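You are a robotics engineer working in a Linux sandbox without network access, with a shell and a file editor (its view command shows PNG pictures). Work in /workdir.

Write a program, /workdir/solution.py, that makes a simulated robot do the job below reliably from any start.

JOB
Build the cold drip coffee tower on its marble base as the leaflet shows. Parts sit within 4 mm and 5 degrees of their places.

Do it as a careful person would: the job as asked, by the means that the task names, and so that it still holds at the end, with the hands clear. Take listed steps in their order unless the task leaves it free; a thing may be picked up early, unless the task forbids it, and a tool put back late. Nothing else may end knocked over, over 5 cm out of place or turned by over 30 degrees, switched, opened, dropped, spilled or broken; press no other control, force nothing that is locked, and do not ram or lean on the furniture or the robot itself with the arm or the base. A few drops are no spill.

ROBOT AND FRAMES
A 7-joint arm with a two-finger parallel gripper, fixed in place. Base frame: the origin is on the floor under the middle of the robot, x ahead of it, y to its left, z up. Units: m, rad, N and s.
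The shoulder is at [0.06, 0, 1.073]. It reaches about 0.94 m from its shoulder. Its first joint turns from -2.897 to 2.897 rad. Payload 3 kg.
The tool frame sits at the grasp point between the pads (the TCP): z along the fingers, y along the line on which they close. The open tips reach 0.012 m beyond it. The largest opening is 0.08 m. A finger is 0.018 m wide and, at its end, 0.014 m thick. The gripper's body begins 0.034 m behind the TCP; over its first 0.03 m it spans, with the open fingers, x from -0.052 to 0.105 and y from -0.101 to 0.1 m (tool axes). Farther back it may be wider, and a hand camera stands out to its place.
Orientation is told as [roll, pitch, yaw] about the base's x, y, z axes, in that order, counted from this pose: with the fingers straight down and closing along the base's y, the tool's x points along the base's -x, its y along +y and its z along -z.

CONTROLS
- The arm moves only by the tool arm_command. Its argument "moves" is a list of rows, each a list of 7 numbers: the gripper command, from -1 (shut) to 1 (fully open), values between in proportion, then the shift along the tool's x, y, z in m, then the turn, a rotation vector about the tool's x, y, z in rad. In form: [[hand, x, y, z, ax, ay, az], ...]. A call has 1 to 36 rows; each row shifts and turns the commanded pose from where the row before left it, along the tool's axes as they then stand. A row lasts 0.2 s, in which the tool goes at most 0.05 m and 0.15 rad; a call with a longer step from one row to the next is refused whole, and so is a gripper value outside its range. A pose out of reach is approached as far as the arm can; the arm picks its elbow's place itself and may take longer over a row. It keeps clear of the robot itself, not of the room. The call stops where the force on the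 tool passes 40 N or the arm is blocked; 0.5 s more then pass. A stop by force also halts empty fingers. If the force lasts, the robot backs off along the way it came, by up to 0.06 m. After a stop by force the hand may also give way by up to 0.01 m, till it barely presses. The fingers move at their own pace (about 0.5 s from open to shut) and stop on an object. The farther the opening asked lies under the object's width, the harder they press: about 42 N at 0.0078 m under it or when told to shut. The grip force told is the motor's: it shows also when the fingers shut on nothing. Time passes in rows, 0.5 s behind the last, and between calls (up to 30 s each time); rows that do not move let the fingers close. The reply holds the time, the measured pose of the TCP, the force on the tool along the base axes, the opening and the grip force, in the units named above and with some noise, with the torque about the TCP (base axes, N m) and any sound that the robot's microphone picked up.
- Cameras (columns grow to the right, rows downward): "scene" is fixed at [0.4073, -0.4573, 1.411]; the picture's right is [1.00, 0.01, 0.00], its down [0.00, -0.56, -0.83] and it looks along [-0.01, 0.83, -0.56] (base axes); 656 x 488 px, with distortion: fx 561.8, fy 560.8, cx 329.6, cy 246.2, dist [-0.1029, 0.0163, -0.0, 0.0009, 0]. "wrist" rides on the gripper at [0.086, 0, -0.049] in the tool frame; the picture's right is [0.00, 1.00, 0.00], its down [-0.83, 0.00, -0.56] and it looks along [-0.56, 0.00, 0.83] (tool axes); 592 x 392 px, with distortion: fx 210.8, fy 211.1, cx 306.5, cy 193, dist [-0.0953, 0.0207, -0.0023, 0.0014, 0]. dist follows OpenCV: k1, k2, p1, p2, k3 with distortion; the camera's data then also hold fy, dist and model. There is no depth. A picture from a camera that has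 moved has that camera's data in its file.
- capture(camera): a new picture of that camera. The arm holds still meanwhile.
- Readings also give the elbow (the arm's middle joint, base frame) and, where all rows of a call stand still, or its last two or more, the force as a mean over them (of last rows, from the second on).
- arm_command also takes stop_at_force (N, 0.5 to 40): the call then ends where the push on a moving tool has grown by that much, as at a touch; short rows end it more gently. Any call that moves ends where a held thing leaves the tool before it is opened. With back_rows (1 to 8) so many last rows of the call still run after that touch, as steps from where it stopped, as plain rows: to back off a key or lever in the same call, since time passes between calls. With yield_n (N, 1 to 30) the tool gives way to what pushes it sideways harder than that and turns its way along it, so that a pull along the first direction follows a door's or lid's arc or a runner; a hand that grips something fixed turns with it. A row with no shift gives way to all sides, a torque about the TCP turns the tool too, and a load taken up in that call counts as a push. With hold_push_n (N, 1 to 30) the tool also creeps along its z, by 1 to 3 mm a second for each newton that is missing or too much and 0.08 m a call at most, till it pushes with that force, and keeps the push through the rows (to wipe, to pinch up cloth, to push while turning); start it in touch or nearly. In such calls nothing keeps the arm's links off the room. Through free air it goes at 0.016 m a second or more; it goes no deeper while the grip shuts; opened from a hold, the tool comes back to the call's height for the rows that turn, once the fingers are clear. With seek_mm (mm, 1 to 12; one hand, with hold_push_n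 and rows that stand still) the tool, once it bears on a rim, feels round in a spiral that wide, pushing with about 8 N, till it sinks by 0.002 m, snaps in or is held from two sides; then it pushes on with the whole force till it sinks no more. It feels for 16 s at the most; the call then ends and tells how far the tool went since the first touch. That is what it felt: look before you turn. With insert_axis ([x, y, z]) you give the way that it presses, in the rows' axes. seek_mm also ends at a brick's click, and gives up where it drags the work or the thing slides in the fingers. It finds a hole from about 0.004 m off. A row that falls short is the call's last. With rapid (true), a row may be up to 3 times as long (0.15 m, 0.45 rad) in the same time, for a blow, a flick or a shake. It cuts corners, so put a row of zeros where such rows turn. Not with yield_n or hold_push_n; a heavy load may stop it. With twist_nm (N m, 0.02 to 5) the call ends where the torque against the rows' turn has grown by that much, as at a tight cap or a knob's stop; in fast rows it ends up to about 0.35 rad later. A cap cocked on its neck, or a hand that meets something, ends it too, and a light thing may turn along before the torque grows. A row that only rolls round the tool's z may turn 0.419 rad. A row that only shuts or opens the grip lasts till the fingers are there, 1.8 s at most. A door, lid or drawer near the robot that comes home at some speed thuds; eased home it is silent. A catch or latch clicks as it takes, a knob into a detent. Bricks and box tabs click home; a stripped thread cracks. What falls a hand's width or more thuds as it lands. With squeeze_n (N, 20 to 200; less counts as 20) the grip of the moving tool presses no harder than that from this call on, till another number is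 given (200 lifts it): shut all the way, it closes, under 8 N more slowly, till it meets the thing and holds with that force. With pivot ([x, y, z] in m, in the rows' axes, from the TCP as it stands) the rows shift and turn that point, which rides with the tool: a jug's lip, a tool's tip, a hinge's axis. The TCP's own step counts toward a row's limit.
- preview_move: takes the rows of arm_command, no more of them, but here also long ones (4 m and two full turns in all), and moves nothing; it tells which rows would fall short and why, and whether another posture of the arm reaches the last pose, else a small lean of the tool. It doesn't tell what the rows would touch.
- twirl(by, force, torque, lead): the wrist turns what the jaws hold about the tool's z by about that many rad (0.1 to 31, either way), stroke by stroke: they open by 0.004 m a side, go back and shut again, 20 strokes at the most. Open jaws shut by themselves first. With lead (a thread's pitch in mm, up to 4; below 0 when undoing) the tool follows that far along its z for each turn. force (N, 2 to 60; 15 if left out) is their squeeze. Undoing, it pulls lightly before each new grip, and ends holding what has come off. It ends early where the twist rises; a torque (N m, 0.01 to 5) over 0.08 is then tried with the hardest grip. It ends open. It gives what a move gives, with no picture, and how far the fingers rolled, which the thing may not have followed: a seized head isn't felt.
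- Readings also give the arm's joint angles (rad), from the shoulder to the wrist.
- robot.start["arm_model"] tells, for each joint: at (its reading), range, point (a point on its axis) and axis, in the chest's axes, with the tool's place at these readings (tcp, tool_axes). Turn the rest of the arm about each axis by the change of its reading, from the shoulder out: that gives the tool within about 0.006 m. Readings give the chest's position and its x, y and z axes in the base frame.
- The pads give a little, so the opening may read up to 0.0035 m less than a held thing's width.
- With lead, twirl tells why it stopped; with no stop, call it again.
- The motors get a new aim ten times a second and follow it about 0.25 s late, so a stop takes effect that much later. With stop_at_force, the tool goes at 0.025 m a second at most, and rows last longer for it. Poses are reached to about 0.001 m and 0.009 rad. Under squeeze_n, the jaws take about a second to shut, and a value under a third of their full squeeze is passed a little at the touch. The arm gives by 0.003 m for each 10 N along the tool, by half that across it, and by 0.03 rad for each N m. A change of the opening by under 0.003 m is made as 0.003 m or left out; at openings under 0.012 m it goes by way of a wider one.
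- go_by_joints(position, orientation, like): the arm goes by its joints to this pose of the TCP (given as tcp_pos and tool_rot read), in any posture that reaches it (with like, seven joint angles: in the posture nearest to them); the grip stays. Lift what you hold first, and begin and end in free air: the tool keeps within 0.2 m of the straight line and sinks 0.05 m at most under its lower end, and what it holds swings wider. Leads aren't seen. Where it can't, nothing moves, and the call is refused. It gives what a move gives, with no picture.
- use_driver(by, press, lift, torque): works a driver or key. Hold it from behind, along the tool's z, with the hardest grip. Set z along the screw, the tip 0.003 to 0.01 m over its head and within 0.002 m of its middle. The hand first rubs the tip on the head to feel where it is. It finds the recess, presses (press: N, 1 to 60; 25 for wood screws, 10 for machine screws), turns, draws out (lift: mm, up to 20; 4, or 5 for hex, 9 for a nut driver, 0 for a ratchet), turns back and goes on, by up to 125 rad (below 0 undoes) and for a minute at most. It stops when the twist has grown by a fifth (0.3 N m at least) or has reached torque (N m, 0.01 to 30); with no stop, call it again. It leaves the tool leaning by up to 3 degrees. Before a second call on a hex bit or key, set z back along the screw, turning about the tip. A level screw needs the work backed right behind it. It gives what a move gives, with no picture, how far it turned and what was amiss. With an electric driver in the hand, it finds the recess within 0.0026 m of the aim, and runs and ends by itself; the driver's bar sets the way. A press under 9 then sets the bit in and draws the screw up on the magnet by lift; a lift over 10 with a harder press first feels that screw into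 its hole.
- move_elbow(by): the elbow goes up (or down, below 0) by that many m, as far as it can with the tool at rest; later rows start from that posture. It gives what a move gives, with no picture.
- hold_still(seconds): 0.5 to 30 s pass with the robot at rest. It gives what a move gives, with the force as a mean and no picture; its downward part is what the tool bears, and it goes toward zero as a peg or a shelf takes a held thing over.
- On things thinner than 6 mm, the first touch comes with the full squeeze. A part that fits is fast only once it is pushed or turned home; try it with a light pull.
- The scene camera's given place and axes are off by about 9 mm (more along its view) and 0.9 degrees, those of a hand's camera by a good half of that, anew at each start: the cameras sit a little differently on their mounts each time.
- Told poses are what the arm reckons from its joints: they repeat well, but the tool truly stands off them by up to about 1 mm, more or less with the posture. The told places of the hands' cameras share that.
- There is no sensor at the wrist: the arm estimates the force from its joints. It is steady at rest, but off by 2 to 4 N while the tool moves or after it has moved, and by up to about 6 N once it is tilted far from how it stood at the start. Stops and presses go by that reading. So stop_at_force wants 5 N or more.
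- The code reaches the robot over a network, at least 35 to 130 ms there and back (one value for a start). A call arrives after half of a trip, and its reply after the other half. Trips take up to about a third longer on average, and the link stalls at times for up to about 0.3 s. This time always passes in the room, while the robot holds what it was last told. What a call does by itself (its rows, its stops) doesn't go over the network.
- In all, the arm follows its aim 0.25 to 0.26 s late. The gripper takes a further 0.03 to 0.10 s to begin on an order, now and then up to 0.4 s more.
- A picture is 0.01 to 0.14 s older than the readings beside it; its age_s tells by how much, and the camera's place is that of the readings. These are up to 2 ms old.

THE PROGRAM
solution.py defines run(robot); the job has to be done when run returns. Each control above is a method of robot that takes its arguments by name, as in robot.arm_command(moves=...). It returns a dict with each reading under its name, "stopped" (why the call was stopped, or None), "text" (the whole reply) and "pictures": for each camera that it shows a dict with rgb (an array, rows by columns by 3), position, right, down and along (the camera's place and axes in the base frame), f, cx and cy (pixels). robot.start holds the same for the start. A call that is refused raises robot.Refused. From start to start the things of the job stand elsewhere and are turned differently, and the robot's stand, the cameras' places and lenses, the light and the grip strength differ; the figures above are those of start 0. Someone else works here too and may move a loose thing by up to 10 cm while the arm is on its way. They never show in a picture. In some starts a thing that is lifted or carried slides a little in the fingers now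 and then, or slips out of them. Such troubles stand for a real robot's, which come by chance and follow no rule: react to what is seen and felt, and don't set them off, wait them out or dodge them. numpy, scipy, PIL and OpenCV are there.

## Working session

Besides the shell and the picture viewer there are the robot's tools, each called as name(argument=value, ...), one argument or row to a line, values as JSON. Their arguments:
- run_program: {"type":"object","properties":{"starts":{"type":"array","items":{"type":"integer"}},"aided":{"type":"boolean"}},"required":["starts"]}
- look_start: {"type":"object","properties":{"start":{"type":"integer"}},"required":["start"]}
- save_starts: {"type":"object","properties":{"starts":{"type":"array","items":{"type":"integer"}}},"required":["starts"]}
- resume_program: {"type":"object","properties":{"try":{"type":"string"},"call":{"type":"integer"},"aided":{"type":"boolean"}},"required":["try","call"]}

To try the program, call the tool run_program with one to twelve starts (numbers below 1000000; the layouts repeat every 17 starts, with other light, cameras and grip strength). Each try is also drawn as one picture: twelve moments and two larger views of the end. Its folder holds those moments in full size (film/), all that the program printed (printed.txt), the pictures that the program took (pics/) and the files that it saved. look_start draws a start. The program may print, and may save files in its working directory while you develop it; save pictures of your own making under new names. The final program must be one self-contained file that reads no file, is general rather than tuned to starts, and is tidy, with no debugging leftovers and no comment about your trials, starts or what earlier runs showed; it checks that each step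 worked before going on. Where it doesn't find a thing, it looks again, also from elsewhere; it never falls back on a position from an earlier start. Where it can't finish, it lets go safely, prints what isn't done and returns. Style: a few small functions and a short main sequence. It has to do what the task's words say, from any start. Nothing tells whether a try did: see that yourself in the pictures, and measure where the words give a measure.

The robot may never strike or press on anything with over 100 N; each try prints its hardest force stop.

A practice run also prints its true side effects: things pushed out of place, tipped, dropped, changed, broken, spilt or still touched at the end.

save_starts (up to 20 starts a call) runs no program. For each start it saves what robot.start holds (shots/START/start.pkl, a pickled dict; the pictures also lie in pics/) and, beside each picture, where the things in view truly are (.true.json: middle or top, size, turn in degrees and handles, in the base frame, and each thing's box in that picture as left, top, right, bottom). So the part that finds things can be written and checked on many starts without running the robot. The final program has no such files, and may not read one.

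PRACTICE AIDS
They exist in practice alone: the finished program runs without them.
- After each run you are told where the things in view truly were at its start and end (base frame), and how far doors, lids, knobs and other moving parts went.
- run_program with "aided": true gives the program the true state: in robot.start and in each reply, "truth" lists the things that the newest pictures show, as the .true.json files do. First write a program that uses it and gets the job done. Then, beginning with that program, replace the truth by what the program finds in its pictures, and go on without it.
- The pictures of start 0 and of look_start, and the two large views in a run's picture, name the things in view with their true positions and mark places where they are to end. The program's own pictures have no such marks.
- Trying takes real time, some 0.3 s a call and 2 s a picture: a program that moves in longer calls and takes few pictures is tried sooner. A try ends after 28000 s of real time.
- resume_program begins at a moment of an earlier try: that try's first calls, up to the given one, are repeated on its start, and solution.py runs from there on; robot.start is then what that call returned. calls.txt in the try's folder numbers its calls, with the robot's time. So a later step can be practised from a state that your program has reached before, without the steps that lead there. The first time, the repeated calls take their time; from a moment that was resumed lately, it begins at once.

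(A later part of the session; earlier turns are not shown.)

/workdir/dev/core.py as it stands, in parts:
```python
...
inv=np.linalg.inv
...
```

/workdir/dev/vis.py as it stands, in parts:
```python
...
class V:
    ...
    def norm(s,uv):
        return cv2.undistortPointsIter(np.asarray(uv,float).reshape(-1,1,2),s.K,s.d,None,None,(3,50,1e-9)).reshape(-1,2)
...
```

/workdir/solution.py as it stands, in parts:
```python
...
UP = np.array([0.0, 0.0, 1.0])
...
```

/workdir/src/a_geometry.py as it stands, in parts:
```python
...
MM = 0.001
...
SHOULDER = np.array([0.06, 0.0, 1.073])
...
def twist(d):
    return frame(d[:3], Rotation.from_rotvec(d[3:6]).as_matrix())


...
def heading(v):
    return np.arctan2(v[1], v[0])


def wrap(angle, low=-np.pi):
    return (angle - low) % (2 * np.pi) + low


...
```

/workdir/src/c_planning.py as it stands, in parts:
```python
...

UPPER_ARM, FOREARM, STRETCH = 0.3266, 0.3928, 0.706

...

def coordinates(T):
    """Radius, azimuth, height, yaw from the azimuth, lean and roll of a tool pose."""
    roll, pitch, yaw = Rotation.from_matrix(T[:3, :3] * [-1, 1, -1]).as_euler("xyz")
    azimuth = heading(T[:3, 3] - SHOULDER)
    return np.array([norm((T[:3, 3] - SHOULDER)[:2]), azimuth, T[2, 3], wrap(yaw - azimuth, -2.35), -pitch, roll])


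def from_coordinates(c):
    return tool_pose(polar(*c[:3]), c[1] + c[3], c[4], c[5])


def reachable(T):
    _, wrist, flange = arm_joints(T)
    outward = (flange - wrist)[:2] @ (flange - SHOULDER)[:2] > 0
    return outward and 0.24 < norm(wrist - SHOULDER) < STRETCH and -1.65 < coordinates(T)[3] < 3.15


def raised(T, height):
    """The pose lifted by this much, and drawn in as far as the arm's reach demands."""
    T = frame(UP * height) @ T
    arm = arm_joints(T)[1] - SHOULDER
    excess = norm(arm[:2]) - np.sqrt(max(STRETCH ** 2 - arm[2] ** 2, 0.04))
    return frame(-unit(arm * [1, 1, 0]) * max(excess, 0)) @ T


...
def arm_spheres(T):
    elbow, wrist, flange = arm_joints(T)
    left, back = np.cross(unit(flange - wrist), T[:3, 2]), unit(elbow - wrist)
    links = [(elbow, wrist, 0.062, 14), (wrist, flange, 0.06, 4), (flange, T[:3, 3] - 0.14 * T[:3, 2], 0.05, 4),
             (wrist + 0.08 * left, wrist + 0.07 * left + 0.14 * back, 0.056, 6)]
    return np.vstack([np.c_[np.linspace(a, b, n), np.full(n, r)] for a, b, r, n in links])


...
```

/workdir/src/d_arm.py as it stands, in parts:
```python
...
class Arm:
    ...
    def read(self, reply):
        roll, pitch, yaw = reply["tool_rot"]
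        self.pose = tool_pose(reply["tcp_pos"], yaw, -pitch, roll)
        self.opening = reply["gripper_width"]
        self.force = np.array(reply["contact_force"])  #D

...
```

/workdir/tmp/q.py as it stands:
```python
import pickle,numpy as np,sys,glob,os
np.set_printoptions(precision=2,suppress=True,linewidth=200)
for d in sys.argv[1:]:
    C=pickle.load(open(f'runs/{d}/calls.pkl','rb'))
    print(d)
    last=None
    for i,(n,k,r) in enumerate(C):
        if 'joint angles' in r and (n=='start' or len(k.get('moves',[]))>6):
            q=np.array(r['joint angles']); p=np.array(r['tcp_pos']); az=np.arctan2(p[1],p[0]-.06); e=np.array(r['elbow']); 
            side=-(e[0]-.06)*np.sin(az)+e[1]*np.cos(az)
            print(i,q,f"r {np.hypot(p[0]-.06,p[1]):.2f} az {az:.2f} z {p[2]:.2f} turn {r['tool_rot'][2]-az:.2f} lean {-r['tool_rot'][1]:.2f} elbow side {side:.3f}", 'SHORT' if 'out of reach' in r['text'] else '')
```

```bash
cd /workdir; timeout 120 python3 tmp/q.py 018_start61 | tail -n +17 | cut -c1-130; timeout 120 python3 tmp/q.py 016_start3 | tail -n +30 | cut -c1-130
```

```text
29 [ 1.19 -0.24 -0.38  2.84 -0.26  0.28  0.18] r 0.41 az 0.87 z 0.93 turn -0.00 lean 0.25 elbow side -0.029 
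31 [ 1.17  0.49 -0.4   1.95  0.27  0.75 -0.25] r 0.62 az 0.79 z 0.88 turn 0.07 lean 0.00 elbow side 0.049 
45 [ 1.08  0.35 -0.47  2.4   0.37  0.45 -0.31] r 0.49 az 0.56 z 0.82 turn 0.04 lean -0.00 elbow side 0.056 
55 [ 1.53  0.65 -0.18  1.54  0.13  0.96 -0.09] r 0.71 az 1.38 z 0.91 turn 0.02 lean 0.00 elbow side 0.023 
69 [ 1.33  0.05 -0.46  2.53  0.05  0.56 -0.04] r 0.46 az 0.86 z 0.90 turn 0.01 lean 0.00 elbow side 0.008 
86 [ 1.2   0.31 -0.67  2.15 -0.64  0.37  1.33] r 0.64 az 0.53 z 0.97 turn -0.71 lean 0.60 elbow side 0.058 
103 [ 1.16  0.1  -0.34  2.42  1.28  0.35 -1.74] r 0.54 az 0.80 z 0.94 turn 0.60 lean 0.60 elbow side 0.013 
130 [ 1.58  0.63 -1.11  2.13  0.38  0.29  0.53] r 0.65 az 0.45 z 0.97 turn -0.64 lean 0.60 elbow side 0.163 
145 [ 1.68 -0.49 -0.91  2.88 -1.73  0.45  1.71] r 0.38 az 0.95 z 0.94 turn -0.34 lean 0.60 elbow side -0.117 
169 [ 1.7  -0.73 -1.75  2.61 -1.18  0.79  0.9 ] r 0.40 az 0.13 z 0.84 turn -0.10 lean -0.00 elbow side -0.221 
181 [ 2.35 -0.75 -1.54  2.4  -0.93  1.02  0.3 ] r 0.47 az 0.79 z 0.94 turn 0.35 lean 0.00 elbow side -0.214 
197 [ 2.86 -0.82 -1.73  2.34 -1.14  0.85  0.48] r 0.52 az 1.15 z 0.91 turn 0.26 lean 0.15 elbow side -0.226 
213 [ 2.39 -1.41 -1.28  2.46 -1.36  1.52  0.87] r 0.46 az 0.86 z 1.00 turn 0.01 lean 0.15 elbow side -0.312 
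244 [ 2.83  0.12 -1.35  2.58  0.24  0.54 -0.12] r 0.44 az 1.45 z 0.89 turn -0.05 lean -0.00 elbow side 0.041 
256 [ 1.97 -0.46 -1.05  2.39 -0.46  1.04  0.33] r 0.46 az 0.86 z 1.04 turn 0.02 lean -0.00 elbow side -0.124 
292 [ 2.12  0.66 -0.58  1.85  0.5   0.78 -0.47] r 0.64 az 1.58 z 0.85 turn 0.16 lean -0.00 elbow side 0.089 
304 [ 1.94 -0.32 -1.06  2.45 -0.36  0.89  0.17] r 0.46 az 0.86 z 0.99 turn 0.10 lean -0.01 elbow side -0.088 
324 [ 1.42  0.63 -1.03  2.08  0.47  0.26  0.35] r 0.67 az 0.38 z 0.97 turn -0.54 lean 0.60 elbow side 0.154 
341 [ 2.86  0.4  -2.02  2.47  1.02  0.39 -0.83] r 0.54 az 0.80 z 1.06 turn 0.08 lean 0.60 elbow side 0.115 
367 [ 1.12  0.88 -1.1   1.53  0.8   1.25 -0.66] r 0.69 az 0.32 z 0.97 turn 0.23 lean -0.01 elbow side 0.140 
383 [ 1.34 -0.52 -0.36  2.58 -0.2   1.07  0.07] r 0.38 az 0.95 z 1.06 turn 0.10 lean -0.01 elbow side -0.061 
407 [ 0.75  0.47 -0.6   2.18  0.45  0.61  0.01] r 0.56 az 0.13 z 0.85 turn -0.32 lean 0.00 elbow side 0.080 
423 [ 1.26 -0.26 -0.46  2.36 -0.13  1.02 -0.08] r 0.47 az 0.79 z 1.06 turn 0.18 lean 0.00 elbow side -0.037 
438 [ 0.7   0.78 -0.59  1.55  0.5   0.96 -0.24] r 0.70 az 0.22 z 0.88 turn -0.04 lean -0.00 elbow side 0.083 
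440 [ 0.68  0.89 -0.56  1.54  0.57  0.88 -0.27] r 0.70 az 0.23 z 0.82 turn -0.04 lean -0.00 elbow side 0.087 
453 [ 1.29 -0.06 -0.49  2.05 -0.02  1.15  0.11] r 0.54 az 0.80 z 1.10 turn -0.09 lean 0.00 elbow side -0.009 
479 [ 1.1   0.39 -0.64  2.11  0.5   1.18  0.23] r 0.49 az 0.56 z 0.89 turn -0.64 lean -0.45 elbow side 0.050 
493 [ 1.41 -0.26 -0.43  2.19 -0.07  1.64  0.07] r 0.38 az 0.95 z 1.11 turn 0.02 lean -0.45 elbow side -0.034 
519 [ 1.5   0.41 -0.33  1.95  0.17  0.81 -0.14] r 0.62 az 1.19 z 0.92 turn 0.03 lean 0.00 elbow side 0.035 
534 [ 1.41 -0.34 -0.41  2.24 -0.14  1.21  0.1 ] r 0.46 az 0.95 z 1.13 turn 0.01 lean 0.00 elbow side -0.045 
560 [ 0.9   0.56 -0.64  1.88  0.44  0.85 -0.29] r 0.63 az 0.31 z 0.90 turn 0.02 lean -0.00 elbow side 0.082 
573 [ 1.4  -0.34 -0.48  2.24 -0.17  1.21  0.13] r 0.46 az 0.86 z 1.13 turn 0.01 lean 0.01 elbow side -0.052 
575 [ 1.4  -0.32 -0.49  2.31 -0.17  1.11  0.13] r 0.46 az 0.86 z 1.09 turn 0.01 lean 0.01 elbow side -0.048 
597 [ 1.65  0.4  -0.21  2.13  0.14  0.63 -0.05] r 0.57 az 1.44 z 0.86 turn -0.04 lean -0.00 elbow side 0.025 
612 [ 1.41 -0.35 -0.48  2.19 -0.17  1.27  0.13] r 0.46 az 0.86 z 1.15 turn 0.02 lean 0.00 elbow side -0.054 
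268 [ 1.94  0.32 -0.45  2.34  0.28  0.53 -0.28] r 0.51 az 1.47 z 0.85 turn 0.08 lean -0.00 elbow side 0.045 
280 [ 1.68  0.07 -0.68  2.22  0.06  0.88 -0.07] r 0.53 az 1.01 z 0.99 turn 0.03 lean -0.00 elbow side 0.013 
298 [ 1.06  0.47 -0.72  1.84  0.55  0.93 -1.33] r 0.65 az 0.45 z 0.97 turn 0.96 lean 0.15 elbow side 0.071 
314 [ 1.67  0.05 -0.55  2.09  0.03  0.87 -0.02] r 0.58 az 1.13 z 1.06 turn 0.01 lean 0.15 elbow side 0.008 
340 [ 1.24  0.5  -0.8   1.83  0.42  0.99 -0.46] r 0.64 az 0.53 z 0.97 turn 0.19 lean -0.00 elbow side 0.086 
359 [ 1.63 -0.19 -0.74  2.26 -0.15  1.03  0.02] r 0.49 az 0.86 z 1.06 turn 0.10 lean -0.01 elbow side -0.041 
405 [ 1.16  0.38 -0.77  2.39  0.51  0.54 -0.01] r 0.49 az 0.33 z 0.84 turn -0.34 lean -0.00 elbow side 0.086 
422 [ 1.5  -0.16 -0.48  2.26 -0.09  1.02  1.47] r 0.50 az 1.00 z 1.06 turn -1.41 lean -0.00 elbow side -0.023 
439 [ 1.69 -0.31 -0.9   2.88 -0.51  0.51  0.39] r 0.34 az 0.92 z 0.88 turn -0.04 lean 0.00 elbow side -0.079 
454 [ 1.98  0.12 -0.87  1.89  0.1   1.17 -0.07] r 0.58 az 1.14 z 1.10 turn -0.00 lean 0.01 elbow side 0.026 
479 [ 1.05  0.78 -0.83  1.73  0.69  0.96 -0.77] r 0.66 az 0.34 z 0.88 turn 0.37 lean 0.00 elbow side 0.123 
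493 [ 1.83 -0.29 -0.91  2.18 -0.24  1.16  0.08] r 0.50 az 0.86 z 1.10 turn 0.11 lean -0.01 elbow side -0.071 
517 [ 1.9   0.93 -0.56  1.16  0.48  1.18 -0.23] r 0.76 az 1.55 z 0.92 turn 0.02 lean -0.00 elbow side 0.059 
532 [ 2.02 -0.14 -0.89  2.02 -0.12  1.21  0.13] r 0.53 az 1.09 z 1.13 turn -0.04 lean 0.01 elbow side -0.032 
556 [ 1.32  0.56 -0.91  2.02  0.61  0.84 -0.44] r 0.59 az 0.46 z 0.90 turn 0.04 lean -0.00 elbow side 0.117 
570 [ 1.97 -0.14 -0.92  2.02 -0.13  1.21  0.05] r 0.53 az 1.01 z 1.13 turn 0.04 lean 0.01 elbow side -0.034 
572 [ 1.98 -0.11 -0.94  2.09 -0.1   1.12  0.04] r 0.53 az 1.01 z 1.09 turn 0.04 lean 0.00 elbow side -0.025 
594 [ 2.09  0.65 -0.57  1.84  0.46  0.81 -0.29] r 0.64 az 1.57 z 0.86 turn 0.01 lean -0.01 elbow side 0.084 
608 [ 2.01 -0.16 -0.95  1.98 -0.14  1.25  0.05] r 0.53 az 1.00 z 1.15 turn 0.05 lean 0.01 elbow side -0.038 
```

```bash
cd /workdir; cat dev/build.py; cat dev/p2.py; cp -r src tmp/src_v2; cat > tmp/t_joints.py <<'E'
import numpy as np
from numpy.linalg import norm, inv
from scipy.spatial.transform import Rotation
np.set_printoptions(precision=3,suppress=True,linewidth=200)
S=np.array([.06,0,1.073]); UP=np.array([0,0,1.]); U,FO=.3266,.3928
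def frame(p=(0,0,0),R=np.eye(3)):
    T=np.eye(4); T[:3,:3],T[:3,3]=R,p; return T
def unit(v): return v/norm(v)
def tool_pose(p,yaw,lean=0.,roll=0.): return frame(p,Rotation.from_euler("xyz",[roll,-lean,yaw]).as_matrix()*[-1,1,-1])
def fc(r,a,z,t,l): return tool_pose([.06+r*np.cos(a),r*np.sin(a),z],a+t,l)
def posture(T):
    a=T[:3,2]; W=F=T[:3,3]-.207*a
    for _ in range(8):
        v=W-S; d=norm(v); j1=np.arctan2(v[1],v[0]); ph=np.arccos(v[2]/d)
        j2=ph-np.arccos(min((U*U+d*d-FO*FO)/(2*U*d),1))-.2554; th=ph+np.arccos(min((FO*FO+d*d-U*U)/(2*FO*d),1))+.2116
        R=Rotation.from_euler('ZY',[j1,th]).as_matrix(); f=R[:,2]
        W=F-.088*unit(f-a*(a@f))
    j5,j6,j7=Rotation.from_matrix(R.T@T[:3,:3]).as_euler('ZYZ')
    return np.array([j1,j2,0,th-j2,j5,j6,(j7+3.93)%(2*np.pi)-3.93])
def run(robot):
    t0=robot.start['clock']; az=.9
    for c in [(.5,az,1.06,0,0),(.75,az-.5,1.0,-.7,.6),(.45,az,1.0,1.2,.6),(.45,az,1.0,-1.2,.6),(.6,az+.6,1.0,2.2,-.1),(.6,az-.6,1.0,-1.1,-.1),(.6,az-.6,1.0,-1.1,-.1),(.6,az-.58,1.0,-1.1,-.1),(.36,az,1.0,0,0),(.78,az,1.0,0,0)]:
        T=fc(*c); q=posture(T)
        try: r=robot.go_by_joints(position=list(map(float,T[:3,3])),orientation=[0.,-c[4],c[1]+c[3]],like=list(map(float,q)))
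        except robot.Refused as e: print('REFUSED',c,e); continue
        print(c,'dt',round(r['clock']-t0,1),'like',q,'\n   got',np.array(r['joint angles']),(np.array(r['tcp_pos'])-T[:3,3])*1000,np.array(r['tool_rot'])-[0,-c[4],c[1]+c[3]],r['stopped'])
        if c[0]==.5: print(r['text'])
        r=robot.arm_command(moves=[[1,0,0,0,0,0,0]]*3)
        print('   rest',np.array(r['joint angles']),(np.array(r['tcp_pos'])-T[:3,3])*1000)
        d=T[:3,:3].T@np.array([0,0,-.02])
        r=robot.arm_command(moves=[[1,*map(float,d),0,0,0]]*2+[[1,*map(float,-d),0,0,0]]*2+[[1,0,0,0,0,0,0]]*2)
        print('   back',np.array(r['joint angles']),(np.array(r['tcp_pos'])-T[:3,3])*1000); t0=r['clock']
E
cp solution.py tmp/sol_keep.py; cp tmp/t_joints.py solution.py
```

```text
import glob,sys,re
src=''.join(open(f).read() for f in sorted(glob.glob('/workdir/src/[a-z]_*.py')))
if sys.argv[1:]==['final']:
    src=''.join(l for l in src.splitlines(True) if not l.rstrip().endswith('#D'))
else:
    src=src.replace('\nMM = 0.001',"\nimport sys; sys.path.insert(0,'/workdir/dev')\nfrom dbg import D\nMM = 0.001",1)
open('/workdir/solution.py','w').write(src)
compile(src,'solution.py','exec'); print(len(src.splitlines()),'lines')
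from off import *
D.echo=True
for n in sys.argv[1].split(',') if sys.argv[1]!='all' else [f'017_start{i}' for i in range(34,46)]+['015_start13','015_start14']:
    job,V,C=load_run(n,15); L=list(V.values()); sv=L[:9]; print(n)
    D.truth=[t for v in L for t in v.truth]
    chart=job.chart(sv); base=chart.guesses(BASE,1)[0][1]; refine([base],L[:15],[],leeway(10,5,0,.1),widths=(8,8,5,3,2,1,.7,.7)); job.tower=[base]
    job.loose=find(chart,job.missing,job.parts); rack=rack_under([p for p in job.loose if p.shape is POST])
    job.fixed=[rack]+find_cards(chart,rack,job.parts); job.spots=bare_spots(chart,job.loose)
    import off; off.pick=off.put_down=lambda *a: None
    t0=time.process_time(); make_room(job); print('  t',round(time.process_time()-t0),len(job.spots))
    pickle.dump(([(p.shape.name,p.T) for p in job.scene],job.spots),open(job.dir+'/scene.pkl','wb'))
    im=np.ascontiguousarray((np.dstack([chart.layer('wood',0)]*3)*160).astype(np.uint8)); im=cv2.resize(im,None,fx=2,fy=2)
    px=lambda P:((P-chart.cells[0,0])[...,1::-1]/chart.STEP*2).astype(int)
    for p in job.scene:
        for q in px(out_of(p.T,p.shape.edges[:,:3]*[1,1,0])): cv2.circle(im,tuple(map(int,q)),1,(0,0,255) if p in job.fixed else (0,255,0),-1)
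    for q in px(job.spots): cv2.circle(im,tuple(map(int,q)),2,(255,80,0),-1)
    cv2.imwrite(f'../tmp/map_{n}.png',im[100:-100,100:-100])
```

run_program(
  starts=[51],
  aided=true,
)

```text
start 51: the program ran to its end; ended at 65 s after 30 calls; force stops 0; side effects: none; picture: runs/019_start51/film.png
truly, at the start (base frame, m): marble tower base middle [0.429, 0.436, 0.758], turned 84.0 degrees; walnut post middle [0.692, 0.449, 0.81], turned -44.0 degrees; walnut post middle [0.728, 0.414, 0.81], turned -44.0 degrees; walnut post middle [0.764, 0.38, 0.81], turned -44.0 degrees; walnut post middle [0.8, 0.345, 0.81], turned -44.0 degrees; walnut ring shelf middle [0.711, 0.231, 0.746], turned -44.0 degrees; brass finial middle [0.497, 0.609, 0.766], turned -16.0 degrees; walnut ring shelf middle [0.583, 0.196, 0.746], turned -44.0 degrees; brass finial middle [0.583, 0.343, 0.766], turned 32.0 degrees; small glass carafe middle [0.329, 0.614, 0.781], turned 41.0 degrees; glass grounds cup middle [0.582, 0.562, 0.776], turned -130.0 degrees; steel filter disc middle [0.127, 0.609, 0.768], turned 70.0 degrees; white drip dish middle [0.22, 0.523, 0.749], turned 168.0 degrees; glass water bowl middle [0.424, 0.693, 0.782], turned -37.0 degrees; red valve needle middle [0.745, 0.323, 0.775], turned -44.0 degrees; walnut tower lid middle [0.224, 0.674, 0.756], turned -40.0 degrees
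truly, at the end (base frame, m): marble tower base middle [0.429, 0.436, 0.758], turned 84.0 degrees; walnut post middle [0.692, 0.449, 0.81], turned -44.0 degrees; walnut post middle [0.728, 0.414, 0.81], turned -44.0 degrees; walnut post middle [0.764, 0.38, 0.81], turned -44.0 degrees; walnut post middle [0.8, 0.345, 0.81], turned -44.0 degrees; walnut ring shelf middle [0.711, 0.231, 0.746], turned -44.0 degrees; brass finial middle [0.497, 0.609, 0.766], turned -16.0 degrees; walnut ring shelf middle [0.583, 0.196, 0.746], turned -44.0 degrees; brass finial middle [0.583, 0.343, 0.766], turned 32.0 degrees; small glass carafe middle [0.329, 0.614, 0.781], turned 41.0 degrees; glass grounds cup middle [0.582, 0.562, 0.776], turned -130.0 degrees; steel filter disc middle [0.127, 0.609, 0.768], turned 70.0 degrees; white drip dish middle [0.22, 0.523, 0.749], turned 168.0 degrees; glass water bowl middle [0.424, 0.693, 0.782], turned -37.0 degrees; red valve needle middle [0.745, 0.323, 0.775], turned -44.0 degrees; walnut tower lid middle [0.224, 0.674, 0.756], turned -40.0 degrees
14  0.     2.562 -0.83   0.846  1.943] 
   got [ 1.    -0.215  0.056  2.564 -0.822  0.834  1.936] [ 0.676  0.203 -0.2  ] [ 0.002 -0.002  0.002] None
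   rest [ 1.    -0.215  0.056  2.564 -0.822  0.834  1.936] [ 0.576  0.303 -0.2  ]
   back [ 0.988 -0.218  0.07   2.567 -0.817  0.833  1.934] [-0.324 -0.597 -0.1  ]
(0.6, 1.5, 1.0, 2.2, -0.1) dt 6.3 like [ 1.518  0.201  0.     2.015 -0.107  0.872 -2.115] 
   got [ 1.415  0.202  0.108  2.012 -0.141  0.874 -2.093] [-0.442  0.503  0.3  ] [ 0.002  0.003 -6.281] None
   rest [ 1.415  0.202  0.108  2.012 -0.141  0.874 -2.093] [-0.342  0.403  0.2  ]
   back [ 1.457  0.201  0.065  2.016 -0.129  0.873 -2.1  ] [-0.342  0.003  0.   ]
(0.6, 0.30000000000000004, 1.0, -1.1, -0.1) dt 5.0 like [0.278 0.25  0.    1.919 0.103 1.022 1.021] 
   got [ 0.3    0.25  -0.026  1.92   0.113  1.023  1.012] [-0.202 -0.112 -0.1  ] [0.001 0.001 0.002] None
   rest [ 0.302  0.25  -0.026  1.92   0.112  1.023  1.012] [-0.302  0.288 -0.2  ]
   back [ 0.3    0.25  -0.024  1.92   0.112  1.023  1.012] [-0.202  0.188  0.2  ]
(0.6, 0.30000000000000004, 1.0, -1.1, -0.1) dt 0.9 like [0.278 0.25  0.    1.919 0.103 1.022 1.021] 
   got [ 0.3    0.25  -0.024  1.92   0.112  1.023  1.012] [-0.202  0.188  0.1  ] [0.    0.001 0.004] None
   rest [ 0.3    0.25  -0.024  1.92   0.112  1.023  1.012] [-0.202  0.188  0.2  ]
   back [ 0.298  0.25  -0.023  1.92   0.112  1.023  1.012] [-0.402  0.088 -0.2  ]
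(0.6, 0.32000000000000006, 1.0, -1.1, -0.1) dt 0.9 like [0.298 0.25  0.    1.919 0.103 1.022 1.021] 
   got [ 0.311  0.251 -0.014  1.918  0.108  1.023  1.018] [ 0.059  0.56  -0.5  ] [0.    0.001 0.002] None
   rest [ 0.311  0.251 -0.014  1.918  0.11   1.023  1.018] [ 0.159  0.36  -0.3  ]
   back [ 0.309  0.25  -0.012  1.92   0.108  1.023  1.018] [-0.241  0.06   0.   ]
(0.36, 0.9, 1.0, 0, 0) dt 2.2 like [ 0.9   -0.487  0.     2.757 -0.     0.872  0.   ] 
   got [ 0.878 -0.49   0.023  2.758  0.016  0.873 -0.016] [-0.68  -0.198  0.4  ] [ 0.002 -0.002  0.004] None
   rest [ 0.876 -0.489  0.023  2.756  0.017  0.874 -0.014] [-0.08  -0.098  0.4  ]
   back [ 0.871 -0.487  0.03   2.756  0.021  0.873 -0.017] [ 0.02  -0.098 -0.3  ]
(0.78, 0.9, 1.0, 0, 0) dt 3.9 like [0.9   0.903 0.    0.872 0.    1.367 0.   ] 
   got [ 0.888  0.904  0.023  0.871 -0.016  1.368  0.003] [-0.156 -0.295 -0.6  ] [0.004 0.002 0.001] None
   rest [ 0.888  0.902  0.023  0.873 -0.016  1.367  0.003] [-0.056 -0.295 -0.4  ]
   back [ 0.887  0.902  0.026  0.871 -0.019  1.368  0.005] [-0.256 -0.195 -0.1  ]
```

```bash
cd /workdir; head -20 runs/019_start51/printed.txt | cut -c1-400; cp tmp/sol_keep.py solution.py
```

```text
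(0.5, 0.9, 1.06, 0, 0) dt 1.5 like [ 0.9   -0.129  0.     2.248 -0.     1.022  0.   ] 
   got [ 0.86  -0.127  0.038  2.248  0.007  1.021 -0.005] [-0.405  0.537  0.   ] [0.002 0.    0.001] None
clock: 1.5
tcp_pos: [0.3704, 0.3922, 1.06]
tool_rot: [0.002, 0.0, 0.901]
contact_force: [-0.1, 1.1, -0.6]
ft_torque: [-0.02, -0.17, 0.08]
gripper_width: 0.0799
grip_force: 0.1
joint angles: [0.86, -0.127, 0.038, 2.248, 0.007, 1.021, -0.005]
elbow: [0.085, 0.0341, 1.3968]
chest position: [0.0, -0.0001, 1.0729]
chest axes: [[1.0, 0.0002, 0.0001], [-0.0002, 1.0, 0.0001], [-0.0001, -0.0001, 1.0]]
   rest [ 0.86  -0.127  0.04   2.248  0.007  1.023 -0.005] [-0.305  0.337 -0.1  ]
   back [ 0.852 -0.127  0.047  2.248  0.007  1.023 -0.007] [-0.205  0.237  0.2  ]
(0.75, 0.4, 1.0, -0.7, 0.6) dt 2.6 like [ 0.443  0.516  0.     1.661 -0.714  0.623  1.262] 
   got [ 0.459  0.517 -0.019  1.662 -0.703  0.62   1.257] [ 0.004 -0.564 -0.2  ] [-0.002 -0.001 -0.   ] None
   rest [ 0.459  0.517 -0.019  1.663 -0.705  0.62   1.257] [-0.296 -0.164 -0.1  ]
   back [ 0.464  0.517 -0.023  1.662 -0.702  0.62   1.255] [-0.196  0.436  0.4  ]
(0.45, 0.9, 1.0, 1.2, 0.6) dt 5.2 like [ 0.741 -0.214  0.     2.562  0.83   0.846 -1.943] 
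```

```bash
cd /workdir; python3 - <<'E'
import re
p='src/c_planning.py'; s=open(p).read()
a=s.index('UPPER_ARM, FOREARM'); b=s.index('def coordinates(T):')
s=s[:a]+'''# From each joint to the next, and on to the TCP; the joints turn about z and y by turns.
LINKS = np.array([[0, 0, 0], [0, 0, 0], [0.0825, 0, 0.316], [-0.0825, 0, 0.384], [0, 0, 0], [-0.088, 0, 0], [0, 0, 0.207]])
UPPER_ARM, FOREARM, STRETCH = norm(LINKS[2]), norm(LINKS[3]), 0.706
# The joints are kept off their stops, and the wrist off the straight pose in which it locks.
LIMITS = np.array([[-2.7, 2.7], [-1.6, 1.6], [-1, 1], [0.7, 2.97], [-2.6, 2.6], [0.2, 3.0], [-3.5, 1.9]])


def tool_at(angles):
    T = frame(SHOULDER)
    for i, (angle, link) in enumerate(zip(angles, LINKS)):
        T = T @ twist(angle * np.eye(6)[5 - i % 2]) @ frame(link)
    return T


def arm_joints(T):
    """Elbow, wrist, flange and the forearm's axis for this tool pose, with the elbow up."""
    axis = T[:3, 2]
    wrist = flange = T[:3, 3] - LINKS[6, 2] * axis
    for _ in range(5):
        x, y, z = wrist - SHOULDER
        d, slope = norm([x, y, z]), np.arctan2(z, np.hypot(x, y))
        rise, fall = (np.arccos(min((a * a + d * d - b * b) / (2 * a * d), 1))
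                      for a, b in ((UPPER_ARM, FOREARM), (FOREARM, UPPER_ARM)))
        upper, fore = (np.array([x, y, np.hypot(x, y) * np.tan(a)]) * np.cos(a) / np.hypot(x, y)
                       for a in (slope + rise, slope - fall + np.arctan(LINKS[3, 0] / LINKS[3, 2])))
        across = fore - axis * (axis @ fore)
        wrist = flange + LINKS[5, 0] * across / norm(across)
    return SHOULDER + UPPER_ARM * upper, wrist, flange, fore


def posture(T):
    """The joint angles for this tool pose, with the elbow up."""
    elbow, wrist, _, fore = arm_joints(T)
    swing = heading(wrist - SHOULDER)
    upper, lower = (np.arctan2(v[0] * np.cos(swing) + v[1] * np.sin(swing), v[2]) for v in (elbow - SHOULDER, fore))
    upper, lower = upper - np.arctan(LINKS[2, 0] / LINKS[2, 2]), wrap(lower, 0)
    roll, bend, spin = (Rotation.from_euler("ZY", [swing, lower]).inv() * Rotation.from_matrix(T[:3, :3])).as_euler("ZYZ")
    return np.array([swing, upper, 0, lower - upper, roll, bend, wrap(spin, LIMITS[6].mean() - np.pi)])


'''+s[b:]
a=s.index('def reachable(T):'); b=s.index('def raised(T, height):')
s=s[:a]+'''def reachable(T):
    angles = posture(T)
    within = (LIMITS[:, 0] < angles) & (angles < LIMITS[:, 1])
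    return within.all() and norm(tool_at(angles)[:3, 3] - T[:3, 3]) < 5 * MM


'''+s[b:]
s=s.replace('''    elbow, wrist, flange = arm_joints(T)
    left, back = np.cross(unit(flange - wrist), T[:3, 2]), unit(elbow - wrist)''','''    elbow, wrist, flange, _ = arm_joints(T)
    left, back = np.cross(unit(flange - wrist), T[:3, 2]), unit(elbow - wrist)''')
open(p,'w').write(s)
E
cat > dev/k1.py <<'E'
from off import *
rng=np.random.default_rng(0); t0=time.time(); n=0; errs=[]
for _ in range(2000):
    q=rng.uniform([0,-.6,0,.8,-2.4,.2,-3],[2,1.2,0,2.95,2.4,1.8,1.8]); T=tool_at(q)
    if T[2,2]>-.8 or T[2,3]<.75 or T[2,3]>1.3: continue
    n+=1; errs.append([q[5],abs(posture(T)-q).max(),reachable(T),norm(tool_at(posture(T))[:3,3]-T[:3,3])*1000,*q])
E=np.array(errs); print(n,E[:,2].mean(),time.time()-t0); print(E[(E[:,2]==0)|(E[:,1]>.05)][:40])
T=from_coordinates([.6,.5,.9,.3,.3,0])
for f in (arm_joints,posture,reachable):
    t0=time.time()
    for _ in range(300): f(T)
    print(f.__name__,(time.time()-t0)/300*1000,'ms')
E
cd dev; OMP_NUM_THREADS=1 timeout 200 python3 k1.py
```

```text
229 0.9868995633187773 0.35933661460876465
[[ 0.2005  0.0163  0.      2.8973  0.9551  0.0184  0.      2.7199 -1.1671  0.2005 -1.4878]
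 [ 0.2181  0.0674  0.     14.0185  0.2836  0.1101  0.      2.7813  1.9917  0.2181 -1.331 ]
 [ 0.2493  0.0471  0.     10.3286  0.7909  0.2545  0.      2.8849 -1.8615  0.2493 -2.1019]]
arm_joints 0.11472304662068684 ms
posture 0.18029848734537762 ms
reachable 0.2775065104166667 ms
```

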